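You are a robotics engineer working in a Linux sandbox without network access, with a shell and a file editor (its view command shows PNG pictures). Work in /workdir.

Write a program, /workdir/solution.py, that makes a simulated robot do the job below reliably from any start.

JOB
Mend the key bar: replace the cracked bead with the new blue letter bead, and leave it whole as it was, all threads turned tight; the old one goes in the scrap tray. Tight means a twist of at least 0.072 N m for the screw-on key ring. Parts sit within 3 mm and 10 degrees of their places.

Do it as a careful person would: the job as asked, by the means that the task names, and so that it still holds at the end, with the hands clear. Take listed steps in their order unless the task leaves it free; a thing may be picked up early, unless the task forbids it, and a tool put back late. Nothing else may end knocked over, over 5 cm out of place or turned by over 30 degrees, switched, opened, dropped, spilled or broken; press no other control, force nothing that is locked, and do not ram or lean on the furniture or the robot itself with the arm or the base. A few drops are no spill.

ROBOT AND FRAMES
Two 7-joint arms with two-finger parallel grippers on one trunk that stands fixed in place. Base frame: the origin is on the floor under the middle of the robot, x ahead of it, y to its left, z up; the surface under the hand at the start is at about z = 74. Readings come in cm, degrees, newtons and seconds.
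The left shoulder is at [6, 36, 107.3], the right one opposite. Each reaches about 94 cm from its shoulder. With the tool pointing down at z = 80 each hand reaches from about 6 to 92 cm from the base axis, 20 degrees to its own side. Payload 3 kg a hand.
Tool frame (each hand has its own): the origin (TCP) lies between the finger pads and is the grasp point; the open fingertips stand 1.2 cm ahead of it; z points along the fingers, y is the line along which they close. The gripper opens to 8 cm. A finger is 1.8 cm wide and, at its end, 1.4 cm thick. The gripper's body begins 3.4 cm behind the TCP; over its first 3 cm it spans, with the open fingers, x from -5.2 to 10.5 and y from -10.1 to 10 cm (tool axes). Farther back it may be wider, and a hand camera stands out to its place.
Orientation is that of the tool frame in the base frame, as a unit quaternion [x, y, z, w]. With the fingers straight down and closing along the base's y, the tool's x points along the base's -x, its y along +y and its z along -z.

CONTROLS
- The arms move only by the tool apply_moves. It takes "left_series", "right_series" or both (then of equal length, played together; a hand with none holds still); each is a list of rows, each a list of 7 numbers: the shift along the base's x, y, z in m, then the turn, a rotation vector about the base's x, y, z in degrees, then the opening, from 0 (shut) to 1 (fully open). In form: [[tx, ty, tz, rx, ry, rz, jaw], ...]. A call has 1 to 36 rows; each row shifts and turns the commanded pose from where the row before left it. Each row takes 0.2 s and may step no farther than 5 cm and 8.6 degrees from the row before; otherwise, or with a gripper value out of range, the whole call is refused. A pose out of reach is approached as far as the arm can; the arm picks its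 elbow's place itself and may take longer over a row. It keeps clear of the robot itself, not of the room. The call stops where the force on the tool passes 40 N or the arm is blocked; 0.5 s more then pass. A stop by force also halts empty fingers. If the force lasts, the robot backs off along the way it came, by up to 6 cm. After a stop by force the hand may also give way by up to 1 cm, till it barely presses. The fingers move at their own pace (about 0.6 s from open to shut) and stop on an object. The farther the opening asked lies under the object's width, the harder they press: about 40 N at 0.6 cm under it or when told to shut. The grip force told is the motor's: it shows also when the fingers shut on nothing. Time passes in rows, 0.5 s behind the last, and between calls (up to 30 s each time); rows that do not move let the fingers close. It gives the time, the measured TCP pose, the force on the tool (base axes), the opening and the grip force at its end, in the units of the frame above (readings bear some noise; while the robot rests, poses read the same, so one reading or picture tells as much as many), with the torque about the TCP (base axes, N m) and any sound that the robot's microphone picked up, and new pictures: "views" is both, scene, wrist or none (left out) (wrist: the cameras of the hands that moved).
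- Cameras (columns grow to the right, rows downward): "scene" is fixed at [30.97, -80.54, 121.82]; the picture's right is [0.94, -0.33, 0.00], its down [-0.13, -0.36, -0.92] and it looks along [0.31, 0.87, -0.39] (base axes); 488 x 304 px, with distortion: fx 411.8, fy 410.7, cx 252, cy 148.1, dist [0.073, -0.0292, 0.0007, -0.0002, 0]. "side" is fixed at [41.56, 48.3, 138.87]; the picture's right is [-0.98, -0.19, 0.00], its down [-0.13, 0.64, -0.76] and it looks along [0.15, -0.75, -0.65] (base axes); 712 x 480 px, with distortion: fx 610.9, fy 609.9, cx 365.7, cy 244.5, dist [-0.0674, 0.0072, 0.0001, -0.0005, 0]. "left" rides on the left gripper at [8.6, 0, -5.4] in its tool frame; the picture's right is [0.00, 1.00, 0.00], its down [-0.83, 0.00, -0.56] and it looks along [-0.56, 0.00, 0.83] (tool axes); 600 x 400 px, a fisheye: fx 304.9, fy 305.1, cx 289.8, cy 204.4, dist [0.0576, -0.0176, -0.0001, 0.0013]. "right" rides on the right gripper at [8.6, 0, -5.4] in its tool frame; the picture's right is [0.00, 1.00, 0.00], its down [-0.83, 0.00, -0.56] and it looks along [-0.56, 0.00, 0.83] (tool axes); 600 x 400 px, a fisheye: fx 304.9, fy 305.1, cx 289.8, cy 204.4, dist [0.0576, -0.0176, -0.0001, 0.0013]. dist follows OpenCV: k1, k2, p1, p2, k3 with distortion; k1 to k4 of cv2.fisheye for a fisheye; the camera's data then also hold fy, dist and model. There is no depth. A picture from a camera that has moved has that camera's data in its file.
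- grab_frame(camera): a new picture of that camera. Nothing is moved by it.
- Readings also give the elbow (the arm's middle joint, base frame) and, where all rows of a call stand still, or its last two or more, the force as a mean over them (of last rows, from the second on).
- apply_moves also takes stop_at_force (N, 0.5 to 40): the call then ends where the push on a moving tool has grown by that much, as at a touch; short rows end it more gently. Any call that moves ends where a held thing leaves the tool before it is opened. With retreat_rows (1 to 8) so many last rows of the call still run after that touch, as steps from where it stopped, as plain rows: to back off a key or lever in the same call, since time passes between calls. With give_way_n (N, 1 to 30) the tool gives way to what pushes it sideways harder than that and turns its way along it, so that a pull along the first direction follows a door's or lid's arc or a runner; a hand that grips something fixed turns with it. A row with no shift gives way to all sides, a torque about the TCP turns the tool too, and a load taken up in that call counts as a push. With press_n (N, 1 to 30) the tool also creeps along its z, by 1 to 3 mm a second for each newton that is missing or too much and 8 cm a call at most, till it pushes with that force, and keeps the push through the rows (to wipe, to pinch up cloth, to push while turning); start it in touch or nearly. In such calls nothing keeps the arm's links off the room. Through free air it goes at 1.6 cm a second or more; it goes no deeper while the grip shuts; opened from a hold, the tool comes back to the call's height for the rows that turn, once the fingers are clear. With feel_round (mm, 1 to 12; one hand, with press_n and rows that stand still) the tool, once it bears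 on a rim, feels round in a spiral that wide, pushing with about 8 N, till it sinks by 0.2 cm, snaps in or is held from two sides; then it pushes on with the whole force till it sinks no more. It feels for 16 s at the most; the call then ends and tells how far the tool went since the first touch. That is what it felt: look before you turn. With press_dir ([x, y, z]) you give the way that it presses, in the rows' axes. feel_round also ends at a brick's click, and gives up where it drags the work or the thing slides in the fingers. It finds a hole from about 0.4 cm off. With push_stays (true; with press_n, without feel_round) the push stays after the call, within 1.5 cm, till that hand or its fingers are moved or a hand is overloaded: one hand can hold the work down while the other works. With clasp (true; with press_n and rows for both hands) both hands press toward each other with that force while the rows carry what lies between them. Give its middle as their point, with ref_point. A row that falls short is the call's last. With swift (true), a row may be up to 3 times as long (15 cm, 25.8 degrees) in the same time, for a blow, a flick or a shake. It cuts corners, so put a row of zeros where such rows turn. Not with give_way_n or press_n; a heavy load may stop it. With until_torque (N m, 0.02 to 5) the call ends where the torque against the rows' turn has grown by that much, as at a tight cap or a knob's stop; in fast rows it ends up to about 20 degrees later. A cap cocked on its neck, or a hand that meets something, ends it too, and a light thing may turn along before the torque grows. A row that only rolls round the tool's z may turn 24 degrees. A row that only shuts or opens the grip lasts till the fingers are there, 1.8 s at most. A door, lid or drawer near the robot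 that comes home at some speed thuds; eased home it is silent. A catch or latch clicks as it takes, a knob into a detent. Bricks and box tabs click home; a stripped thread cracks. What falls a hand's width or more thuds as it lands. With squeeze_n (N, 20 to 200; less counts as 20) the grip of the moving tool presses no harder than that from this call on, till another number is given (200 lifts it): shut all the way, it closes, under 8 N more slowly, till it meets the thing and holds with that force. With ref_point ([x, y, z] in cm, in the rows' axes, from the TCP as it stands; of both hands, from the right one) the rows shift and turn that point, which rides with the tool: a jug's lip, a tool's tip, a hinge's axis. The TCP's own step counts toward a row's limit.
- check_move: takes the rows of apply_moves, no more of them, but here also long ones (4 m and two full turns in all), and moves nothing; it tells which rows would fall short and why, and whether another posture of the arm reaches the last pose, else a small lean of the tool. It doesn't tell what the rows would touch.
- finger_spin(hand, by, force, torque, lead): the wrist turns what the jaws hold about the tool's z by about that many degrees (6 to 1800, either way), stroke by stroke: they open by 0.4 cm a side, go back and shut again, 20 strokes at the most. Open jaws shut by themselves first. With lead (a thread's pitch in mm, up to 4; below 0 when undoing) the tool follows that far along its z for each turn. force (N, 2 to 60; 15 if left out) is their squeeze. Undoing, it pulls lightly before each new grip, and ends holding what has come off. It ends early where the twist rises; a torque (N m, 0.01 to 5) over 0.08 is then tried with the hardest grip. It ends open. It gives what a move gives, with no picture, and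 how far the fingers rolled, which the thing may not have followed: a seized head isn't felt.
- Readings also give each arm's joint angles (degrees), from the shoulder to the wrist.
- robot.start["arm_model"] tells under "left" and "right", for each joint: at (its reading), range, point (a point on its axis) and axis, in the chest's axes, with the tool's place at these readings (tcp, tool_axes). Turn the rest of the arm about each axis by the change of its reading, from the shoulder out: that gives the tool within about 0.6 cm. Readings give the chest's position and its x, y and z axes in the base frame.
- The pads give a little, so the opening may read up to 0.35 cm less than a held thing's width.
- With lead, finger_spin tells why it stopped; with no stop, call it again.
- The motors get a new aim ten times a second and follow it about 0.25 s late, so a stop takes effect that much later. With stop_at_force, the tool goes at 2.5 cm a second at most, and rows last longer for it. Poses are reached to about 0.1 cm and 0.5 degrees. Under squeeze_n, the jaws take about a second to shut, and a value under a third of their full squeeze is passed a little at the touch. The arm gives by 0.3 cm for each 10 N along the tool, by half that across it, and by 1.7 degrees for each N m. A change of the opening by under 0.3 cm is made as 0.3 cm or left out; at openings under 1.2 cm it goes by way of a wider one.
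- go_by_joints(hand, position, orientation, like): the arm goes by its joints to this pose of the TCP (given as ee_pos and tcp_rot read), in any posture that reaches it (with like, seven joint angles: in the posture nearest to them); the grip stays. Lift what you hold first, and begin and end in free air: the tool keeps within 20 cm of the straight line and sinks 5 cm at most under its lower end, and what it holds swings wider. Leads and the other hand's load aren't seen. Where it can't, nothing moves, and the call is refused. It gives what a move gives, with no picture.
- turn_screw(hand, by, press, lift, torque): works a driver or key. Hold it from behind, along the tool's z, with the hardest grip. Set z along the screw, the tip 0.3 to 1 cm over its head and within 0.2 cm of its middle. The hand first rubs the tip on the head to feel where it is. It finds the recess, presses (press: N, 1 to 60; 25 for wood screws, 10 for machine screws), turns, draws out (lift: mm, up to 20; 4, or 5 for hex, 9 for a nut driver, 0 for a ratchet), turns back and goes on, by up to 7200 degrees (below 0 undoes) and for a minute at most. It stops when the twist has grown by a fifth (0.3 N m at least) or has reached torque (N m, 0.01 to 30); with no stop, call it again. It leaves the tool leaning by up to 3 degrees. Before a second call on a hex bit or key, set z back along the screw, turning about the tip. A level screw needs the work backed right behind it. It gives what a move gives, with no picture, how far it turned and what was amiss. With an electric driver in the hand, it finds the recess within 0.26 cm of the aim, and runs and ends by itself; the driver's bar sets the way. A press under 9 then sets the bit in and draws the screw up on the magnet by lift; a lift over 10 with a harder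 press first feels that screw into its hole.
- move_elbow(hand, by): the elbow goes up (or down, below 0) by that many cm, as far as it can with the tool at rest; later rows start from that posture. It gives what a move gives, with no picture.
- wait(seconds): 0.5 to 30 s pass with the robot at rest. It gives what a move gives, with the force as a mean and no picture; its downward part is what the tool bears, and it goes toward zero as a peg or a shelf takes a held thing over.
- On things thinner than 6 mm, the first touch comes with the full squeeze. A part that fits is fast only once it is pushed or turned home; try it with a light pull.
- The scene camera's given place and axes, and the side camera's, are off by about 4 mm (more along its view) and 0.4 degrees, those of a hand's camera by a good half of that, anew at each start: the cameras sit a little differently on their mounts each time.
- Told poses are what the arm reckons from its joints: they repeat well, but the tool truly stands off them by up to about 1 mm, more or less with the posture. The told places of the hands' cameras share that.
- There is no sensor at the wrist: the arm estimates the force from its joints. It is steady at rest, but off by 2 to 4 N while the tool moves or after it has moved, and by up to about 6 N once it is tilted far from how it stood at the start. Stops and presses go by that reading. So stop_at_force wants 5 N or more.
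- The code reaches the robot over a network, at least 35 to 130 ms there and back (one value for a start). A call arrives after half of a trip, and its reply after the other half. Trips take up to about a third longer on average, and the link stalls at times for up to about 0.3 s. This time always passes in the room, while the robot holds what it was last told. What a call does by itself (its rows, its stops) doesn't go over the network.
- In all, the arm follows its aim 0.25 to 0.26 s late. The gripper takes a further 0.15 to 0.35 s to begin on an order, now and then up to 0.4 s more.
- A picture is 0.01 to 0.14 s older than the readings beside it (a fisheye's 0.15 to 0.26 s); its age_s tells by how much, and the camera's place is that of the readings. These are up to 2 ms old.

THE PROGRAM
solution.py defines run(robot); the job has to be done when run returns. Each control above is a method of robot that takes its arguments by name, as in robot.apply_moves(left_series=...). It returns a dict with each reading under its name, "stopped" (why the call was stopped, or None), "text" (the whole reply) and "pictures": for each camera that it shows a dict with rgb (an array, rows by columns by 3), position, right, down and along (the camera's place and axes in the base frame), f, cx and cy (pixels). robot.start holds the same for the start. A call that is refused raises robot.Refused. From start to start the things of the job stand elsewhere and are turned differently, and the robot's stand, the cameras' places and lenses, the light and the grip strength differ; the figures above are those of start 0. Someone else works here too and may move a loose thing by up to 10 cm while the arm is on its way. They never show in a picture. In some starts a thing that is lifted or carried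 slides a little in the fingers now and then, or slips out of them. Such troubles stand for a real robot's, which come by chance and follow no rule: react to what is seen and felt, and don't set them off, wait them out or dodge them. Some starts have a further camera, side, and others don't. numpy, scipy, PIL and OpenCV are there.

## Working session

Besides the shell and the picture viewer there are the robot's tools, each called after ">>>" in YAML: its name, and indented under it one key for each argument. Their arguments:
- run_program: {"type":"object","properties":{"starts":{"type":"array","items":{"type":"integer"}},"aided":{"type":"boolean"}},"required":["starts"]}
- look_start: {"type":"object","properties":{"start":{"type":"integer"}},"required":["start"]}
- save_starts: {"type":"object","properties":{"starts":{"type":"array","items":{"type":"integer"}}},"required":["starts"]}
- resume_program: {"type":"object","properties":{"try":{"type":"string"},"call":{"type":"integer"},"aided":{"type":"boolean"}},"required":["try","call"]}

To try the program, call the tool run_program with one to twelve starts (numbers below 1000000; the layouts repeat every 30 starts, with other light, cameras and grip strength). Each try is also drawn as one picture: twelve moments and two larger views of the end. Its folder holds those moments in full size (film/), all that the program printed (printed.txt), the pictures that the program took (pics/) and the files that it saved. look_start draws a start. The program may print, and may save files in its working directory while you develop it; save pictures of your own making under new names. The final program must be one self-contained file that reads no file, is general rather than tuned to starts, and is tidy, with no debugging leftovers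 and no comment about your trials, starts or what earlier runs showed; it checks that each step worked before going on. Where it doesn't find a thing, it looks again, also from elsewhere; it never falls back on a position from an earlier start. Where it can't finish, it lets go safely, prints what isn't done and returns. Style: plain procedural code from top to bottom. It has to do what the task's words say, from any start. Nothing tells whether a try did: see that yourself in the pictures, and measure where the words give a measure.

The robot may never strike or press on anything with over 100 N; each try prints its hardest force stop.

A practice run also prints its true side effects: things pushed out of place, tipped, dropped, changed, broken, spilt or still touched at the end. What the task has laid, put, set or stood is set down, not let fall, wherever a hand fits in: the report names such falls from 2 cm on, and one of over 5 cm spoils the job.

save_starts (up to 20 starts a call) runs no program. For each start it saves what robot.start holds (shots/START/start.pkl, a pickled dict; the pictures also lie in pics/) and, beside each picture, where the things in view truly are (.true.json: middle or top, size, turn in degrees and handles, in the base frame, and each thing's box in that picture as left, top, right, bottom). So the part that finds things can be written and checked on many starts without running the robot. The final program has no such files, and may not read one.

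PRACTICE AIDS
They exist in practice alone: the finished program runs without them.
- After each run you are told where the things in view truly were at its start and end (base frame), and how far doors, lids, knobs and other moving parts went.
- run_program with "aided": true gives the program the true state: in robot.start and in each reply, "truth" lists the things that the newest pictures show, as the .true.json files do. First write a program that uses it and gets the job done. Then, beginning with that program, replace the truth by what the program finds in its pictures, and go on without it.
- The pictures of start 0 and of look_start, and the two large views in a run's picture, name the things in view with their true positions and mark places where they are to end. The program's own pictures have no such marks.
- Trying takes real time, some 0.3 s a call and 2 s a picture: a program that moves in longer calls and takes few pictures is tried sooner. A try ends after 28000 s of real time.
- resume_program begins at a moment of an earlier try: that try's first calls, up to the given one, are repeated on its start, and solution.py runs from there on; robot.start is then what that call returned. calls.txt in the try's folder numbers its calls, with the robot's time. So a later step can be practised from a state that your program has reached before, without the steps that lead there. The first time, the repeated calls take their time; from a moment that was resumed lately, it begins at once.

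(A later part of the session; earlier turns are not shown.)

```bash
cd /workdir && ls && cat dev/lib0.py && cat dev/e7.py && cat lg.sh
```

```text
dev
lg.sh
mont.py
pics
runs
shots
solution.py
start0
summ.py
v
import numpy as np, cv2, math, pickle
from scipy.spatial.transform import Rotation as Rot
np.set_printoptions(precision=3, suppress=True, linewidth=160)
S = {}
def init(robot):
    S['robot']=robot; S['r']=robot.start; S['jaw']={h:min(1,robot.start[h+'_finger_gap']/8) for h in('left','right')}
def pose(h='right'):
    r=S['r']; return np.array(r[h+'_ee_pos'],float), Rot.from_quat(r[h+'_tcp_rot'])
DOWN=Rot.from_quat([0,1,0,0])
def ori(yaw=0,lean=0):
    return Rot.from_euler('z',yaw,degrees=True)*Rot.from_euler('y',-lean,degrees=True)*DOWN
def show(tag,h='right'):
    r=S['r']; p,R=pose(h)
    e=(R*DOWN.inv()).as_euler('ZYX',degrees=True)
    print(f"{tag}: t{r['clock']} p{p} ypr{e.round(1)} F{r[h+'_wrist_force']} T{r[h+'_wrist_torque']} gap{r[h+'_finger_gap']} gf{r[h+'_grip_force']} st={r['stopped']}")
def call(name,**k):
    r=getattr(S['robot'],name)(**k); S['r']={**S['r'],**r}; return r
def rows(rw,h='right',**k):
    rw=[[float(x) for x in a] for a in rw]
    S['jaw'][h]=rw[-1][6]
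    return call('apply_moves',**{h+'_series':rw},**k)
def go(p,R=None,jaw=None,h='right',step=3.0,rstep=8,**k):
    p0,R0=pose(h)
    if R is None: R=R0
    if jaw is None: jaw=S['jaw'][h]
    d=np.array(p,float)-p0; v=(R*R0.inv()).as_rotvec(degrees=True)
    n=max(1,math.ceil(np.linalg.norm(d)/step),math.ceil(np.linalg.norm(v)/rstep))
    rw=[[*(d/n/100),*(v/n),jaw]]*n
    while len(rw)>36:
        rows(rw[:36],h); rw=rw[36:]
    return rows(rw,h,**k)
def jaw(j,h='right',**k):
    return rows([[0,0,0,0,0,0,j]],h,**k)
def snap(c='right'):
    r=S['robot'].grab_frame(camera=c); return r
def truth(r,names=None):
    for t in r.get('truth',[]) if isinstance(r.get('truth',[]),list) else r['truth']['things']:
        if names is None or t['name'] in names: print('   ',t['name'],t.get('centre'),t.get('yaw'),t.get('tilt'),t.get('foot_top_z'))
def extra(r):
    return [l for l in r['text'].split('\n') if not l.startswith(('left_','right_','chest','right joints','left joints','clock','stopped'))]
def roll(deg,j,dz=0,per=22.5,**k):
    n=math.ceil(abs(deg)/per)
    return rows([[0,0,dz/100/n,0,0,deg/n,j]]*n,**k)
def tr(r,K):
    o=''
    for t in r['truth']:
        if t['name'] in K and 'centre' in t: o+=f" {t['name'][:6]}{t['centre']} y{t['yaw']} t{t['tilt']} z{t['foot_top_z'][0]}"
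    return o
def sh(tag,h='right'):
    r=S['r']; p,R=pose(h)
    e=(R*DOWN.inv()).as_euler('ZYX',degrees=True)
    print(f"{tag}: t{r['clock']} {p} yaw{e[0]:.1f} Fz{r[h+'_wrist_force'][2]} Tz{r[h+'_wrist_torque'][2]} g{r[h+'_finger_gap']}/{r[h+'_grip_force']} {r['stopped'] or ''} {extra(r) or ''}")
LOG=open('log.txt','w'); SH=[]
def log(*a): print(*a,file=LOG,flush=True)
C={}
def Rof(y): return ori(y)
def cinit(h):
    p,R=pose(h); y=(R*DOWN.inv()).as_euler('ZYX',degrees=True)[0]
    if h in C: y+=360*round((C[h][1]-y)/360)
    C[h]=[p,y,R]
def mv(path,h='right',**k):
    """path: list of (p|None,yaw|None,jaw|None,step)"""
    rw=[]; p0,y0,R0=C[h]; j0=S['jaw'][h]
    for p,y,j,step in path:
        p=p0 if p is None else np.array(p,float); y=y0 if y is None else y; j=j0 if j is None else j
        d=p-p0; pure=np.linalg.norm(d)<0.06
        fix=(ori(y0)*R0.inv()).as_rotvec(degrees=True)
        n=max(1,math.ceil(np.linalg.norm(d)/step),math.ceil(abs(y-y0)/(22.5 if pure else 8)))
        if np.linalg.norm(fix)>1e-3: rw.append([0,0,0,*fix,j0])
        rw+=[[*(d/n/100),0,0,(y-y0)/n,j]]*n
        p0,y0,j0,R0=p,y,j,ori(y)
    C[h]=[p0,y0,R0]
    while len(rw)>36:
        r=rows(rw[:36],h); rw=rw[36:]
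        if r['stopped']: break
    else: r=rows(rw,h,**k)
    if r['stopped'] or extra(r): log('  STOP',r['stopped'],extra(r))
    if r['stopped']: cinit(h)
    return r
def st(tag):
    r=S['r']; p,R=pose(); log(f"{tag}: t{r['clock']} {p} F{r['right_wrist_force']} g{r['right_finger_gap']}/{r['right_grip_force']}")
def shot(tag,c='right'):
    r=snap(c); S['T']=r['truth']
    SH.append(dict(tag=tag,pic=r['pictures'][c],truth=r['truth'],r={k:v for k,v in S['r'].items() if k not in('pictures','truth','text','arm_model')}))
    pickle.dump(SH,open('shots.pkl','wb')); st(tag)
def find(name,near,rad=12):
    c=[t for t in S['T'] if t['name']==name and 'centre' in t and np.linalg.norm(np.array(t['centre'])-near)<rad]
    return min(c,key=lambda t:np.linalg.norm(np.array(t['centre'])-near)) if c else None
def tl(name,near):
    t=find(name,near); log('    ',name,t and (t['centre'],t['yaw'],t['tilt'],t['foot_top_z'][0])); return t
def fine(p,tol=0.03):
    for i in range(3):
        e=np.array(p)-pose()[0]
        if np.linalg.norm(e[:2])<tol: break
        mv([(C['right'][0]+e+[0,0,.1],None,None,1),(C['right'][0]+e,None,None,1)])
    log('   fine',i,np.array(p)-pose()[0])
def V(xy,z): return np.array([xy[0],xy[1],z])
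def run(robot):
    init(robot); cinit('left'); cinit('right'); S['T']=T=robot.start['truth']
    B=np.array([t for t in T if t['name']=='cracked bead'][0]['centre'])[:2]
    N=[t for t in T if t['name']=='letter bead' and t['centre'][2]<77][0]
    tray=np.array([t for t in T if t['name']=='scrap tray' and 'top' in t][0]['top'])
    bo=[t for t in T if t['name']=='felt bead board'][0]
    mv([([42,36,112],None,None,4)],'left')
    mv([(V(B+[-6,0],104),0,1,4)]); shot('survey')
    mv([(V(B+[-8,0],94),0,1,4)]); shot('open')
    mv([(None,None,0,4)]); shot('shut')
    mv([(V(B,93),0,.45,4)]); shot('bar0')
    mv([(None,90,None,4)]); shot('bar90')
    spots=[]
    for d in (12,13,14,15,16,17,18):
        for a in sorted(range(90,271,5),key=lambda a:abs(a-180)):
            q=B+d*np.array([math.cos(math.radians(a)),math.sin(math.radians(a))])
            l=Rot.from_euler('z',-bo['yaw'],degrees=True).apply(V(q-bo['centre'][:2],0))
            if abs(l).max()<13 or np.linalg.norm(q-tray[:2])<10 or np.linalg.norm(q-N['centre'][:2])<5.5 or any(np.linalg.norm(q-s)<5.5 for s in spots): continue
            spots.append(q)
    log('spots',spots[:3])
    mv([(V(B,87.6),None,None,2),(None,None,0,1)]); shot('capgrip')
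    z=87.6
    mv([(V(B,z),180,0,1)])
    for i in range(6):
        pa=[]
        for k in range(2):
            z+=0.035 if z<87.95 else 0
            pa+=[(None,None,.45,1),(None,0,None,1),(None,None,0,1),(V(B,z),180,None,1)]
        mv(pa); st('undo%d'%i)
    shot('undone'); tl('screw-on key ring',V(B,88))
    mv([(V(B,z+0.5),None,None,.5)]); shot('ringup'); tl('screw-on key ring',V(B,88)); tl('bead bar',V(B,81))
    mv([(V(B,90),None,None,1),(None,94,None,1)]); shot('ringup2'); t=tl('screw-on key ring',V(B,90))
    off={'screw-on key ring':90-t['foot_top_z'][0]}
    Y=94; held={}
    def park(name,q,zs):
        mv([(V(B,91),None,None,1.5),(V(q,91),None,None,3),(V(q,zs+off[name]+1),None,None,3)]); shot('over '+name); t=tl(name,pose()[0])
        mv([(V(q,zs+off[name]-0.3),None,None,.5)],stop_at_force=6); st('down')
        held[name]=pose()[0]
        mv([(None,None,.45,1),(V(q,81),None,None,2)]); shot('parked '+name); tl(name,V(q,75))
    def take(name,zb):
        off[name]=1.45
        mv([(V(pose()[0],92),None,None,3),(V(B,92),Y,.45,3),(V(B,89),None,None,3)]); shot('rod '+name)
        fine(V(B,89))
        mv([(V(C['right'][0],zb+off[name]),None,None,2),(None,None,0,1)]); shot('grip '+name)
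        mv([(V(C['right'][0],89),None,None,.7)]); shot('lifted '+name); tl(name,pose()[0]); tl('bead bar',V(B,81))
    park('screw-on key ring',spots[0],74)
    take('star bead',85.1); park('star bead',spots[1],74)
    take('letter bead',83.7); park('letter bead',spots[2],74)
    take('cracked bead',82.3); park('cracked bead',tray[:2]+[-1,-1.5],74.4)
    def fetch(name,q,zb,zs=74,o=1.45,y=None):
        for i in range(3):
            mv([(V(pose()[0],92),None,None,3),(V(q,92),Y,.45,3),(V(q,81),None,None,3)] if name!='new' else [(V(pose()[0],92),None,None,3),(V(q,92),Y,.45,3)])
            shot('look '+name); t=tl(name if name!='new' else 'letter bead',V(q,75))
            if t is None: return
            m=np.linalg.norm(t['centre'][:2]-q); q=np.array(t['centre'][:2])
            if m<0.6: break
            log('MOVED',m)
        yy=Y
        if name=='new':
            yy=min([t['yaw']+90*k for k in range(-3,6) if -80<t['yaw']+90*k<200],key=lambda a:abs((a-math.degrees(math.atan2(*(B-q)[::-1]))+180)%360-180))
            mv([(None,yy,None,3),(V(q,80),None,None,3)]); shot('look2 new'); t=tl('letter bead',V(q,75)); q=np.array(t['centre'][:2]); zs=t['foot_top_z'][0]; name='letter bead'
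        else:
            if np.linalg.norm(q-held[name][:2])<0.3: q=held[name][:2]
        mv([(V(q,zs+o+.3),None,None,2)]); fine(V(q,zs+o+.3))
        mv([(V(C['right'][0],zs+o),None,None,2),(None,None,0,1)]); shot('regrip '+name); tl(name,pose()[0])
        mv([(V(q,91),None,None,3),(V(B,91),Y,None,3),(V(B,86.7+o+.25),None,None,2)]); fine(V(B,86.7+o+.25))
        shot('aim '+name); tl(name,pose()[0]); tl('bead bar',V(B,81))
        r=mv([(V(C['right'][0],86.7+o-.3),None,None,.3)],stop_at_force=7); shot('enter '+name); tl(name,pose()[0]);tl('bead bar',V(B,81))
        if zb is None: return True
        if r['stopped']: return
        mv([(V(C['right'][0],zb+o+.05),None,None,.7)],stop_at_force=8); shot('seated '+name); tl(name,pose()[0])
        mv([(None,None,.45,1),(V(B,89.5),None,None,2)]); shot('left '+name); tl(name,V(B,zb+.6))
        return True
    ok=fetch('new',np.array(N['centre'][:2]),82.3) and fetch('letter bead',spots[2],83.7) and fetch('star bead',spots[1],85.1) and fetch('screw-on key ring',spots[0],None,o=1.6)
    if not ok: print('failed'); return
    z=86.4+1.6-.1
    mv([(None,180,None,1),(V(C['right'][0],z),None,None,.3)]); st('press')
    b=C['right'][0][:2]
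    for i in range(9):
        z-=0.035
        mv([(V(b,z),0,None,1),(None,None,.45,1),(None,180,None,1),(None,None,0,1)]); st('on%d'%i)
        if i%2==0: shot('on'); tl('screw-on key ring',V(B,88))
    for i in range(6):
        r=call('finger_spin',hand='right',by=180,lead=.7,force=30,torque=.12); log(r['stopped'],extra(r)); cinit('right'); S['jaw']['right']=.3
        shot('spin'); tl('screw-on key ring',V(B,88))
        if r['stopped']: break
        mv([(None,None,.45,1),(V(B,87.6),None,None,1),(None,C['right'][1]+180,None,1)])
    mv([(None,None,.45,1),(V(B,94),None,None,2)]); shot('end'); print('done')
#!/bin/bash
sed -e 's/screw-on key ring/ring/; s/ bead//; s/the commanded pose.*//; s/(right hand): the force on the tool changed by as much as was asked//; s/stopped in//' $1/log.txt | grep -v 'fine' | awk '/^    /{printf " |%s",$0; next}{printf "\n%s",$0}' | sed 's/  */ /g; s/, /,/g' | cut -c1-${2:-170}
```

```bash
cd /workdir && sed -i "s/| grep -v 'fine'/| grep -v 'fine' | grep -v 'STOP None'/" lg.sh && ./lg.sh runs/009_start19 190 | sed -n '14,200p' | grep -v '^on[0-9]' | head -70
```

```text
undo5: t75.6 [63.51 -6.47 87.63] F[-0.1,0.3,-1.0] g1.4/35.9
undone: t75.6 [63.51 -6.47 87.63] F[-0.1,0.3,-1.0] g1.4/35.9 | ring ([63.6,-6.6,88.4],-6.0,1,86.4)
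ringup: t76.4 [63.5 -6.53 88.07] F[0.7,-0.8,-1.3] g1.4/35.8 | ring ([63.6,-6.6,88.9],-6.0,1,86.8) | bar ([63.5,-6.5,81.0],-86.0,0,75.2)
ringup2: t78.4 [63.56 -6.49 89.64] F[-1.1,-0.1,-1.0] g1.4/35.8 | ring ([63.6,-6.7,90.4],-92.0,0,88.4)
over ring: t81.1 [51.54 -6.5 76.22] F[-0.6,1.3,-0.9] g1.4/35.9 | ring ([51.6,-6.7,77.0],-92.0,0,75.0)
 STOP row 3 (right hand): the force on the tool passed its limit at 40 N (the readings are from after the stop); 
down: t82.5 [51.57 -6.55 75.28] F[0.0,0.0,-1.6] g1.4/35.7
parked ring: t84.3 [51.52 -6.5 80.99] F[0.1,0.6,-0.9] g3.61/0.0 | ring ([51.6,-6.7,76.0],-92.0,0,74.0)
rod star: t86.8 [63.57 -6.47 89.08] F[-0.6,0.4,-0.9] g3.61/0.0
grip star: t91.8 [63.48 -6.59 86.53] F[-0.5,0.9,-0.5] g2.25/36.0
lifted star: t93.3 [63.53 -6.51 88.94] F[0.5,0.5,-1.1] g2.25/36.0 | star ([63.5,-6.5,88.0],-86.0,0,87.5) | bar ([63.5,-6.5,81.0],-86.0,0,75.2)
over star: t96.1 [53.13 -0.42 76.43] F[-1.4,0.8,-0.5] g2.25/35.9 | star ([53.1,-0.4,75.5],-86.0,0,75.0)
 STOP row 3 ; 
down: t97.8 [53.1 -0.41 75.43] F[-0.2,1.3,0.5] g2.25/36.0
parked star: t99.4 [53.14 -0.54 80.99] F[-0.3,0.0,-1.4] g3.56/0.2 | star ([53.1,-0.5,74.4],-86.0,0,74.0)
rod letter: t101.8 [63.55 -6.62 89.03] F[-0.4,0.7,-0.9] g3.56/0.0
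grip letter: t105.9 [63.5 -6.54 85.12] F[-0.4,0.1,-1.7] g1.36/36.0
lifted letter: t107.8 [63.47 -6.49 88.96] F[-1.7,0.1,-1.9] g1.36/36.2 | letter ([63.5,-6.5,88.2],-86.0,0,87.5) | bar ([63.5,-6.5,81.0],-86.0,0,75.2)
over letter: t110.9 [ 53.07 -12.52 76.37] F[-0.9,-0.5,-0.4] g1.36/35.3 | letter ([53.1,-12.5,75.6],-86.0,0,74.9)
 STOP row 3 ; 
down: t112.4 [ 53.14 -12.56 75.42] F[-0.4,0.3,-0.3] g1.36/35.7
parked letter: t114.2 [ 53.04 -12.49 80.98] F[-0.1,0.0,-0.3] g3.56/0.0 | letter ([53.1,-12.5,74.7],-86.0,0,74.0)
rod cracked: t116.9 [63.41 -6.45 88.98] F[-0.4,-0.6,-0.3] g3.56/0.1
grip cracked: t122.3 [63.52 -6.45 83.76] F[-0.8,1.0,-0.7] g1.33/35.9
lifted cracked: t124.6 [63.5 -6.51 89.05] F[-0.8,0.8,-1.7] g1.33/35.9 | cracked ([63.5,-6.6,88.3],-86.0,0,87.6) | bar ([63.5,-6.5,81.0],-86.0,0,75.2)
over cracked: t128.1 [60.49 11.98 76.93] F[-0.5,0.4,0.0] g1.33/35.8 | cracked ([60.5,11.9,76.1],-86.0,0,75.4)
down: t129.4 [60.51 12.01 75.87] F[-0.9,-1.0,2.6] g1.33/36.0
parked cracked: t131.6 [60.44 11.98 80.97] F[-0.5,0.9,-1.6] g3.63/0.0 | cracked ([59.9,11.9,75.1],-87.0,0,74.4)
look new: t136.3 [ 50.34 -33.95 92.06] F[-0.1,1.3,-0.9] g3.63/0.1 | letter ([50.4,-34.0,75.6],150.0,0,74.9)
look2 new: t138.3 [ 50.25 -33.94 80.08] F[0.1,0.3,-0.5] g3.63/0.1 | letter ([50.4,-34.0,75.6],150.0,0,74.9)
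regrip letter: t142.8 [ 50.41 -33.99 76.41] F[0.3,1.2,0.1] g1.33/36.0 | letter ([50.4,-34.0,75.6],150.0,0,74.9)
aim letter: t148.1 [63.52 -6.51 88.38] F[-0.4,1.0,0.9] g1.33/35.6 | letter ([63.5,-6.6,87.6],-177.0,0,86.9) | bar ([63.5,-6.5,81.0],-86.0,0,75.2)
enter letter: t149.2 [63.52 -6.52 87.91] F[-1.5,1.5,-0.5] g1.33/35.9 | letter ([63.5,-6.6,87.1],-177.0,0,86.4) | bar ([63.5,-6.5,81.0],-86.0,0,75.2)
seated letter: t151.5 [63.53 -6.53 83.84] F[-0.5,-1.3,-0.8] g1.33/35.9 | letter ([63.5,-6.6,83.0],-177.0,0,82.3)
left letter: t153.4 [63.36 -6.45 89.56] F[0.0,-0.1,-0.8] g3.63/0.1 | letter ([63.5,-6.6,83.0],-177.0,0,82.3)
look letter: t155.9 [ 53.02 -12.43 81.01] F[-0.8,0.5,1.1] g3.63/0.1 | letter ([53.1,-12.5,74.7],-86.0,0,74.0)
regrip letter: t161.7 [ 53.07 -12.53 75.51] F[-1.5,0.4,-1.1] g1.33/36.3 | letter ([53.1,-12.5,74.7],-86.0,0,74.0)
 STOP row 5 (right hand): the held thing left the tool; 
aim letter: t168.8 [63.55 -6.49 88.45] F[-0.4,-0.4,1.2] g0.0/24.7 | letter ([63.5,-6.6,83.0],-177.0,0,82.3) | bar ([63.5,-6.5,81.0],-86.0,0,75.2)
enter letter: t169.9 [63.46 -6.51 88.01] F[-0.5,0.2,2.8] g0.0/25.2 | letter ([63.5,-6.5,83.0],-177.0,0,82.3) | bar ([63.5,-6.5,81.0],-86.0,0,75.2)
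 STOP row 2 ; 
seated letter: t171.1 [63.54 -6.44 88. ] F[-0.8,0.2,1.2] g0.0/24.5 | letter ([63.5,-6.6,83.0],-177.0,0,82.3)
left letter: t172.8 [63.42 -6.53 89.41] F[-0.5,1.2,-0.6] g3.61/0.1 | letter ([63.5,-6.6,83.0],-177.0,0,82.3)
look star: t175.4 [53.06 -0.52 80.94] F[-1.1,0.1,1.2] g3.61/0.0 | star ([53.1,-0.5,74.4],-86.0,0,74.0)
regrip star: t178.1 [53.05 -0.42 75.42] F[-0.3,-0.3,-0.2] g2.25/36.0 | star ([53.1,-0.4,74.5],-86.0,0,74.0)
aim star: t184.3 [63.48 -6.46 88.36] F[-1.7,-0.3,-1.2] g2.25/35.6 | star ([63.5,-6.5,87.3],-86.0,0,86.9) | bar ([63.5,-6.5,81.0],-87.0,0,75.2)
enter star: t185.4 [63.5 -6.48 87.76] F[-1.9,0.2,0.4] g2.25/35.5 | star ([63.5,-6.5,86.7],-86.0,0,86.3) | bar ([63.5,-6.5,81.0],-87.0,0,75.2)
seated star: t186.6 [63.51 -6.49 86.54] F[-0.7,-1.3,-0.6] g2.25/36.0 | star ([63.5,-6.5,85.5],-86.0,0,85.1)
left star: t188.3 [63.46 -6.6 89.47] F[-1.3,1.4,-1.3] g3.56/0.0 | star ([63.6,-6.5,84.1],-87.0,0,83.7)
look ring: t190.8 [51.42 -6.48 80.89] F[-0.7,0.6,-1.2] g3.56/0.0 | ring ([51.6,-6.7,76.0],-92.0,0,74.0)
regrip ring: t196.3 [51.54 -6.56 75.55] F[-1.1,0.1,-0.6] g1.38/35.8 | ring ([51.5,-6.7,76.0],-92.0,0,74.0)
aim ring: t202.4 [63.54 -6.54 88.57] F[-1.2,-0.1,-1.2] g1.38/35.9 | ring ([63.5,-6.7,89.1],-92.0,0,87.0) | bar ([63.5,-6.5,81.0],-87.0,0,75.2)
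enter ring: t203.5 [63.56 -6.52 87.97] F[-1.6,0.5,0.2] g1.38/36.1 | ring ([63.5,-6.7,88.4],-93.0,0,86.4) | bar ([63.5,-6.6,81.0],-89.0,0,75.2)
press: t205.2 [63.54 -6.59 87.9 ] F[0.1,-0.5,0.3] g1.38/35.8
on: t210.6 [63.55 -6.56 87.99] F[-1.0,0.4,1.5] g0.0/28.0 | ring None
on: t221.7 [63.49 -6.52 87.98] F[-0.9,-0.5,3.1] g0.0/27.6 | ring None
on: t233.0 [63.51 -6.53 87.99] F[-1.2,0.1,2.6] g0.0/28.1 | ring None
on: t243.9 [63.58 -6.48 87.98] F[-0.5,-0.6,2.0] g0.0/28.3 | ring None
on: t255.5 [63.58 -6.51 87.97] F[0.1,-0.1,1.5] g0.0/28.4 | ring None
the jaws are shut,and hold nothing ['stops so far: 1,the hardest at 40 N','fingers rolled: 0.0','strokes: 0']
spin: t257.7 [63.59 -6.51 87.98] F[0.1,-0.1,-1.3] g0.0/28.2 | ring None
end: t259.8 [63.48 -6.55 93.97] F[-0.4,-0.8,-2.5] g3.61/0.0
```

```bash
cd /workdir && ./lg.sh runs/009_start7 190 | sed -n '14,200p' | grep -v '^on[0-9]' | grep -E -B3 -A6 'MOVED|passe|40' | head -60; ls runs/009_start7; cat runs/009_start7/printed.txt | head -30
```

```text
grip cracked: t122.9 [ 68.4 -21.46 83.67] F[0.2,2.0,0.3] g1.35/25.9
lifted cracked: t125.2 [ 68.36 -21.51 88.98] F[-1.4,2.1,-2.7] g1.35/25.6 | cracked ([68.4,-21.6,88.3],-86.0,0,87.6) | bar ([68.5,-21.5,81.0],-87.0,0,75.2)
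over cracked: t128.8 [65.42 -3. 76.9 ] F[-2.7,3.4,0.1] g1.35/25.8 | cracked ([65.5,-3.1,76.2],-86.0,0,75.5)
 STOP row 3 (right hand): the force on the tool passed its limit at 40 N (the readings are from after the stop); 
down: t130.3 [65.35 -3.03 75.84] F[-0.3,3.9,-1.4] g1.35/25.7
parked cracked: t132.3 [65.51 -3.03 80.96] F[-0.6,1.1,-1.0] g3.55/0.2 | cracked ([64.8,-3.1,75.1],-86.0,0,74.4)
look new: t135.0 [ 58.08 -17.49 91.96] F[-1.3,1.3,0.0] g3.55/0.1 | letter ([58.1,-17.5,74.7],67.0,0,74.0)
look2 new: t137.8 [ 58.09 -17.49 79.94] F[-1.7,2.8,0.6] g3.55/0.1 | letter ([58.1,-17.5,74.7],67.0,0,74.0)
regrip letter: t141.6 [ 58.06 -17.51 75.45] F[-0.9,2.2,0.8] g1.35/26.6 | letter ([58.1,-17.5,74.7],67.0,0,74.0)
aim letter: t150.0 [ 68.43 -21.54 88.41] F[0.3,1.9,1.7] g1.35/26.4 | letter ([68.5,-21.5,87.7],-176.0,0,87.0) | bar ([68.5,-21.5,81.0],-87.0,0,75.2)
--
seated letter: t153.7 [ 68.44 -21.52 83.73] F[-1.2,2.3,-0.3] g1.35/25.9 | letter ([68.5,-21.5,83.0],-176.0,0,82.3)
left letter: t155.7 [ 68.4 -21.56 89.37] F[-2.6,2.6,1.2] g3.55/0.1 | letter ([68.5,-21.5,83.0],-176.0,0,82.3)
look letter: t158.6 [ 51.33 -21.55 80.88] F[-1.0,2.5,-0.1] g3.55/0.0 | letter ([47.5,-26.6,74.7],-82.0,0,74.0)
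MOVED 6.481512169239525
look letter: t161.6 [ 47.41 -26.59 80.94] F[-2.2,1.6,-1.4] g3.55/0.2 | letter ([47.5,-26.6,74.7],-82.0,0,74.0)
regrip letter: t167.5 [ 47.47 -26.6 75.4 ] F[-0.6,2.9,0.1] g1.37/26.2 | letter ([47.6,-26.6,74.7],-87.0,0,74.0)
aim letter: t172.5 [ 68.51 -21.49 88.39] F[-2.2,2.2,-0.7] g1.37/26.2 | letter ([68.6,-21.5,87.7],-87.0,0,87.0) | bar ([68.5,-21.5,81.0],-87.0,0,75.2)
enter letter: t173.8 [ 68.5 -21.46 87.77] F[-1.7,2.1,0.2] g1.37/26.0 | letter ([68.6,-21.5,87.1],-87.0,0,86.4) | bar ([68.5,-21.5,81.0],-87.0,0,75.2)
seated letter: t175.6 [ 68.51 -21.49 85.08] F[0.0,1.5,0.1] g1.37/25.7 | letter ([68.6,-21.5,84.4],-87.0,0,83.7)
left letter: t177.6 [ 68.38 -21.56 89.38] F[-1.2,1.2,-0.1] g3.55/0.1 | letter ([68.6,-21.5,84.4],-87.0,0,83.7)
--
press: t212.9 [ 68.51 -21.48 87.82] F[-0.5,1.8,0.2] g1.41/26.1
on: t218.3 [ 68.53 -21.5 87.92] F[-0.4,1.5,2.6] g0.0/20.2 | ring None
on: t229.5 [ 68.56 -21.51 87.92] F[-2.2,3.3,3.5] g0.0/20.1 | ring None
on: t240.9 [ 68.52 -21.45 87.9 ] F[-1.3,2.2,1.7] g0.0/20.4 | ring None
on: t252.1 [ 68.48 -21.46 87.9 ] F[-0.3,1.7,0.8] g0.0/20.6 | ring None
on: t263.3 [ 68.49 -21.48 87.91] F[-0.9,3.1,3.8] g0.0/20.5 | ring None
the jaws are shut,and hold nothing ['stops so far: 1,the hardest at 40 N','fingers rolled: 0.0','strokes: 0']
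spin: t265.6 [ 68.5 -21.48 87.91] F[-0.5,3.0,1.1] g0.0/20.2 | ring None
end: t267.9 [ 68.51 -21.58 93.95] F[-1.2,2.4,-1.6] g3.59/0.0
calls.txt
film
film.png
log.txt
pics
printed.txt
shots.pkl
solution.py
done
```

```bash
cd /workdir && cat runs/009_start19/calls.txt | sed -n '60,120p' | cut -c1-160 | grep -n -E '16[0-9]\.' ; python3 - <<'E'
import pickle,numpy as np
for s in (19,25,32,5,7,2,35,26,37,15):
    SH=pickle.load(open(f'runs/009_start{s}/shots.pkl','rb'))
    o=f'{s}: '
    for q in SH:
        tag=q['tag']; w=tag.split()[0]
        if w in('over','lifted','aim','regrip','ringup2'):
            p=np.array(q['r']['right_ee_pos'])
            c=[t for t in q['truth'] if 'centre' in t and t['name'] in('letter bead','star bead','cracked bead','screw-on key ring') and np.linalg.norm(np.array(t['centre'])-p)<1.6]
            if c:
                t=min(c,key=lambda t:np.linalg.norm(np.array(t['centre'])-p))
                d=np.array(t['centre'])-p
                o+=f"{tag[:3]}-{t['name'][:3]}({d[0]:.1f},{d[1]:.1f},{t['foot_top_z'][0]-p[2]:.2f},y{t['yaw']:.0f},t{t['tilt']}) "
            else: o+=tag+':none '
    print(o); print()
E
```

```text
36:95 160.1 s apply_moves
37:96 161.7 s apply_moves
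38:97 161.8 s grab_frame
39:98 163.2 s apply_moves
40:99 166.8 s apply_moves
41:100 167.8 s apply_moves
42:101 168.8 s apply_moves
43:102 168.9 s grab_frame
44:103 169.9 s apply_moves
19: rin-scr(0.0,-0.2,-1.24,y-92,t0) ove-scr(0.1,-0.2,-1.22,y-92,t0) lif-sta(-0.0,0.0,-1.44,y-86,t0) ove-sta(-0.0,0.0,-1.43,y-86,t0) lif-let(0.0,-0.0,-1.46,y-86,t0) ove-let(0.0,0.0,-1.47,y-86,t0) lif-cra(0.0,-0.1,-1.45,y-86,t0) ove-cra(0.0,-0.1,-1.53,y-86,t0) reg-let(-0.0,-0.0,-1.51,y150,t0) aim-let(-0.0,-0.1,-1.48,y-177,t0) reg-let(0.0,0.0,-1.51,y-86,t0) aim letter bead:none reg-sta(0.1,0.0,-1.42,y-86,t0) aim-sta(0.0,-0.0,-1.46,y-86,t0) reg-scr(-0.0,-0.1,-1.55,y-92,t0) aim-scr(-0.0,-0.2,-1.57,y-92,t0) 

25: rin-scr(-0.1,-0.0,-1.24,y-87,t0) ove-scr(0.0,-0.1,-1.25,y-88,t0) lif-sta(0.0,-0.1,-1.46,y-86,t0) ove-sta(-0.0,-0.1,-1.50,y-86,t1) lif-let(0.0,0.0,-1.52,y-86,t0) ove-let(-0.0,0.1,-1.50,y-86,t0) lif-cra(-0.1,0.0,-1.40,y-86,t0) ove-cra(-0.1,0.0,-1.41,y-86,t0) reg-let(-0.0,-0.1,-1.47,y-14,t0) aim-let(0.0,-0.0,-1.50,y4,t0) reg-let(-0.0,0.0,-1.43,y-86,t0) aim-let(-0.0,0.0,-1.42,y-86,t0) reg-sta(0.0,-0.1,-1.44,y-86,t0) aim-sta(0.0,-0.1,-1.42,y-86,t0) reg-scr(-0.1,-0.0,-1.58,y-88,t0) aim-scr(-0.0,-0.1,-1.55,y-88,t0) 

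32: rin-scr(-0.1,-0.1,-1.26,y-99,t0) ove-scr(-0.1,-0.0,-1.25,y-99,t0) lif-sta(-0.0,0.0,-1.49,y-85,t0) ove-sta(-0.1,-0.1,-1.49,y-85,t0) lif-let(-0.0,-0.1,-1.35,y-86,t0) ove-let(-0.1,-0.0,-1.48,y-86,t0) lif-cra(0.0,0.0,-1.42,y-86,t0) ove-cra(0.0,-0.0,-1.52,y-86,t0) reg-let(-0.0,0.0,-1.41,y-141,t0) aim-let(-0.0,0.0,-1.39,y-86,t0) reg-let(-0.1,-0.1,-1.37,y-86,t0) aim-let(0.0,-0.0,-1.38,y-86,t0) reg-sta(-0.1,-0.1,-1.37,y-85,t0) aim-sta(-0.0,-0.1,-1.41,y-85,t0) reg-scr(0.0,0.0,-1.48,y-100,t0) aim-scr(0.0,-0.1,-1.55,y-100,t0) 

5: rin-scr(0.0,-0.2,-1.27,y-106,t0) ove-scr(0.0,-0.1,-1.21,y-107,t0) lif-sta(0.1,0.0,-1.40,y-80,t0) ove-sta(-0.0,0.0,-1.43,y-80,t0) lif-let(0.0,0.1,-1.43,y-86,t0) ove-let(0.0,0.0,-1.49,y-85,t0) lif-cra(0.0,0.1,-1.49,y-86,t0) ove-cra(0.0,0.0,-1.42,y-86,t0) reg-let(0.0,0.0,-1.58,y92,t0) aim-let(0.0,-0.0,-1.53,y-177,t0) reg-let(-0.0,0.2,-1.54,y-86,t0) aim-let(0.0,0.1,-1.51,y-86,t0) reg-sta(0.0,0.0,-1.45,y-80,t0) aim-sta(0.1,0.0,-1.47,y-80,t0) reg-scr(-0.0,-0.2,-1.64,y-106,t0) aim-scr(-0.0,-0.3,-1.66,y-106,t0) 

7: rin-scr(0.1,-0.1,-1.21,y-99,t0) ove-scr(0.1,-0.1,-1.28,y-99,t0) lif-sta(0.1,0.0,-1.56,y-86,t0) ove-sta(0.0,-0.1,-1.56,y-86,t0) lif-let(0.0,-0.0,-1.51,y-86,t0) ove-let(0.1,0.0,-1.53,y-86,t0) lif-cra(0.0,-0.1,-1.38,y-86,t0) ove-cra(0.1,-0.1,-1.40,y-86,t0) reg-let(0.0,0.0,-1.45,y67,t0) aim-let(0.1,0.0,-1.41,y-176,t0) reg-let(0.1,0.0,-1.40,y-87,t0) aim-let(0.1,-0.0,-1.39,y-87,t0) reg-sta(0.0,-0.0,-1.37,y-86,t0) aim-sta(0.1,0.0,-1.38,y-86,t0) reg-scr(0.1,-0.0,-1.46,y-100,t0) aim-scr(0.0,-0.1,-1.48,y-100,t0) 

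2: rin-scr(-0.0,0.1,-1.24,y-106,t0) ove-scr(0.0,0.0,-1.31,y-106,t0) lif-sta(-0.0,0.0,-1.50,y-86,t0) ove-sta(-0.0,-0.1,-1.53,y-86,t0) lif-let(-0.0,0.0,-1.51,y-86,t0) ove-let(-0.1,-0.0,-1.55,y-86,t0) lif-cra(-0.0,-0.0,-1.47,y-86,t0) ove-cra(-0.0,-0.1,-1.49,y-86,t0) reg-let(-0.0,0.0,-1.54,y-141,t0) aim-let(-0.0,0.0,-1.59,y-86,t0) reg-let(-0.1,0.1,-1.45,y-86,t0) aim-let(-0.1,0.0,-1.40,y-86,t0) reg-sta(-0.1,-0.0,-1.44,y-86,t0) aim-sta(-0.1,-0.0,-1.41,y-86,t0) reg-scr(-0.0,0.1,-1.63,y-104,t1) aim-scr(-0.1,0.0,-1.61,y-104,t1) 

35: rin-scr(-0.0,0.0,-1.22,y-99,t0) ove-scr(0.0,-0.0,-1.27,y-100,t0) lif-sta(0.0,0.0,-1.46,y-84,t1) ove-sta(-0.0,0.1,-1.48,y-84,t1) lif-let(-0.0,0.1,-1.40,y-86,t0) ove-let(0.0,0.1,-1.43,y-86,t0) lif-cra(0.0,0.1,-1.39,y-86,t0) ove-cra(-0.0,0.1,-1.46,y-86,t0) reg-let(0.0,-0.0,-1.50,y93,t0) aim-let(0.0,-0.1,-1.43,y-176,t0) reg-let(-0.0,0.1,-1.43,y-86,t0) aim-let(-0.0,0.1,-1.42,y-86,t0) reg-sta(0.0,0.0,-1.44,y-85,t0) aim-sta(-0.0,-0.1,-1.43,y-85,t0) reg-scr(-0.0,-0.2,-1.57,y-100,t0) aim-scr(0.0,-0.2,-1.55,y-100,t0) 

26: rin-scr(-0.0,-0.2,-1.21,y-100,t1) ove-scr(0.0,-0.2,-1.23,y-101,t1) lif-sta(0.0,0.0,-1.45,y-82,t0) ove-sta(0.0,0.1,-1.44,y-82,t0) lif-let(-0.1,0.0,-1.49,y-86,t1) ove-let(-0.0,-0.0,-1.49,y-86,t1) lif-cra(0.0,0.0,-1.46,y-86,t0) ove-cra(-0.1,-0.0,-1.42,y-86,t0) reg-let(0.0,0.1,-1.50,y-11,t0) aim-let(0.0,0.0,-1.51,y4,t0) reg-let(-0.0,0.1,-1.45,y-86,t1) aim-let(-0.0,0.1,-1.47,y-86,t1) reg-sta(-0.0,0.1,-1.49,y-87,t0) aim-sta(-0.1,0.1,-1.53,y-87,t0) reg-scr(-0.0,-0.2,-1.61,y-101,t0) aim-scr(0.0,-0.2,-1.62,y-101,t0) 

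37: rin-scr(-0.0,0.1,-1.20,y-87,t0) ove-scr(-0.0,0.0,-1.23,y-87,t0) lif-sta(-0.0,0.0,-1.38,y-86,t0) ove-sta(0.0,0.0,-1.44,y-86,t0) lif-let(0.0,0.0,-1.53,y-86,t0) ove-let(-0.0,0.1,-1.48,y-86,t0) lif-cra(-0.0,-0.0,-1.44,y-87,t1) ove-cra(-0.0,0.0,-1.44,y-86,t1) reg-let(0.1,-0.1,-1.49,y67,t0) aim-let(0.0,0.1,-1.44,y-176,t0) reg-let(0.0,0.0,-1.46,y-86,t0) aim-let(0.0,-0.0,-1.41,y-86,t0) reg-sta(0.0,-0.1,-1.46,y-86,t0) aim-sta(-0.0,-0.0,-1.53,y-86,t0) reg-scr(-0.0,0.0,-1.58,y-87,t0) aim-scr(-0.0,-0.0,-1.53,y-87,t0) 

15: rin-scr(-0.0,-0.1,-1.25,y-94,t0) ove-scr(-0.1,-0.1,-1.22,y-95,t0) lif-sta(0.0,0.0,-1.50,y-86,t1) ove-sta(-0.0,0.1,-1.57,y-86,t1) lif-let(0.0,0.0,-1.49,y-86,t0) ove-let(-0.0,-0.1,-1.44,y-86,t0) lif-cra(-0.1,-0.1,-1.39,y-86,t0) ove-cra(0.0,0.0,-1.51,y-86,t0) reg-let(-0.1,0.2,-1.99,y-160,t0) aim-let(-0.1,0.1,-2.02,y-176,t0) reg-let(-0.0,0.0,-1.41,y-86,t0) aim-let(0.0,-0.0,-1.48,y-86,t0) reg-sta(-0.1,0.2,-1.38,y-84,t0) aim-sta(0.0,0.2,-1.42,y-84,t0) reg-scr(-0.0,-0.1,-1.64,y-95,t0) aim-scr(-0.1,-0.1,-1.54,y-96,t0) 
```

```bash
cd /workdir && python3 - <<'E'
import pickle,numpy as np
SH=pickle.load(open(f'runs/009_start19/shots.pkl','rb'))
for q in SH:
    if q['r']['clock']>155 and q['r']['clock']<200:
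        print(q['tag'],q['r']['clock'],[(t['centre'],t['yaw'],t['tilt']) for t in q['truth'] if t['name']=='letter bead' and t['centre'][2]<77])
E
cat runs/009_start19/calls.txt | head -5; ls runs/009_start19/film
```

```text
look letter bead 155.9 [([53.1, -12.5, 74.7], -86.0, 0)]
regrip letter bead 161.7 [([53.1, -12.5, 74.7], -86.0, 0)]
aim letter bead 168.8 [([52.7, -12.5, 74.7], -92.0, 0)]
enter letter bead 169.9 [([52.7, -12.5, 74.7], -92.0, 0)]
seated letter bead 171.1 [([52.7, -12.5, 74.7], -92.0, 0)]
left letter bead 172.8 [([52.7, -12.5, 74.7], -92.0, 0)]
look star bead 175.4 [([52.7, -12.5, 74.7], -92.0, 0)]
regrip star bead 178.1 [([52.7, -12.5, 74.7], -92.0, 0)]
aim star bead 184.3 [([52.7, -12.5, 74.7], -92.0, 0)]
enter star bead 185.4 [([52.7, -12.5, 74.7], -92.0, 0)]
seated star bead 186.6 [([52.7, -12.5, 74.7], -92.0, 0)]
left star bead 188.3 [([52.7, -12.5, 74.7], -92.0, 0)]
look screw-on key ring 190.8 [([52.7, -12.5, 74.7], -92.0, 0)]
regrip screw-on key ring 196.3 [([52.7, -12.5, 74.7], -92.0, 0)]
1 2.2 s apply_moves
2 4.1 s apply_moves
3 4.2 s grab_frame
4 5.4 s apply_moves
5 5.5 s grab_frame
00_0s.png
01_25s.png
02_44s.png
03_76s.png
04_92s.png
05_103s.png
06_125s.png
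07_139s.png
08_167s.png
09_199s.png
10_222s.png
11_260s.png
```

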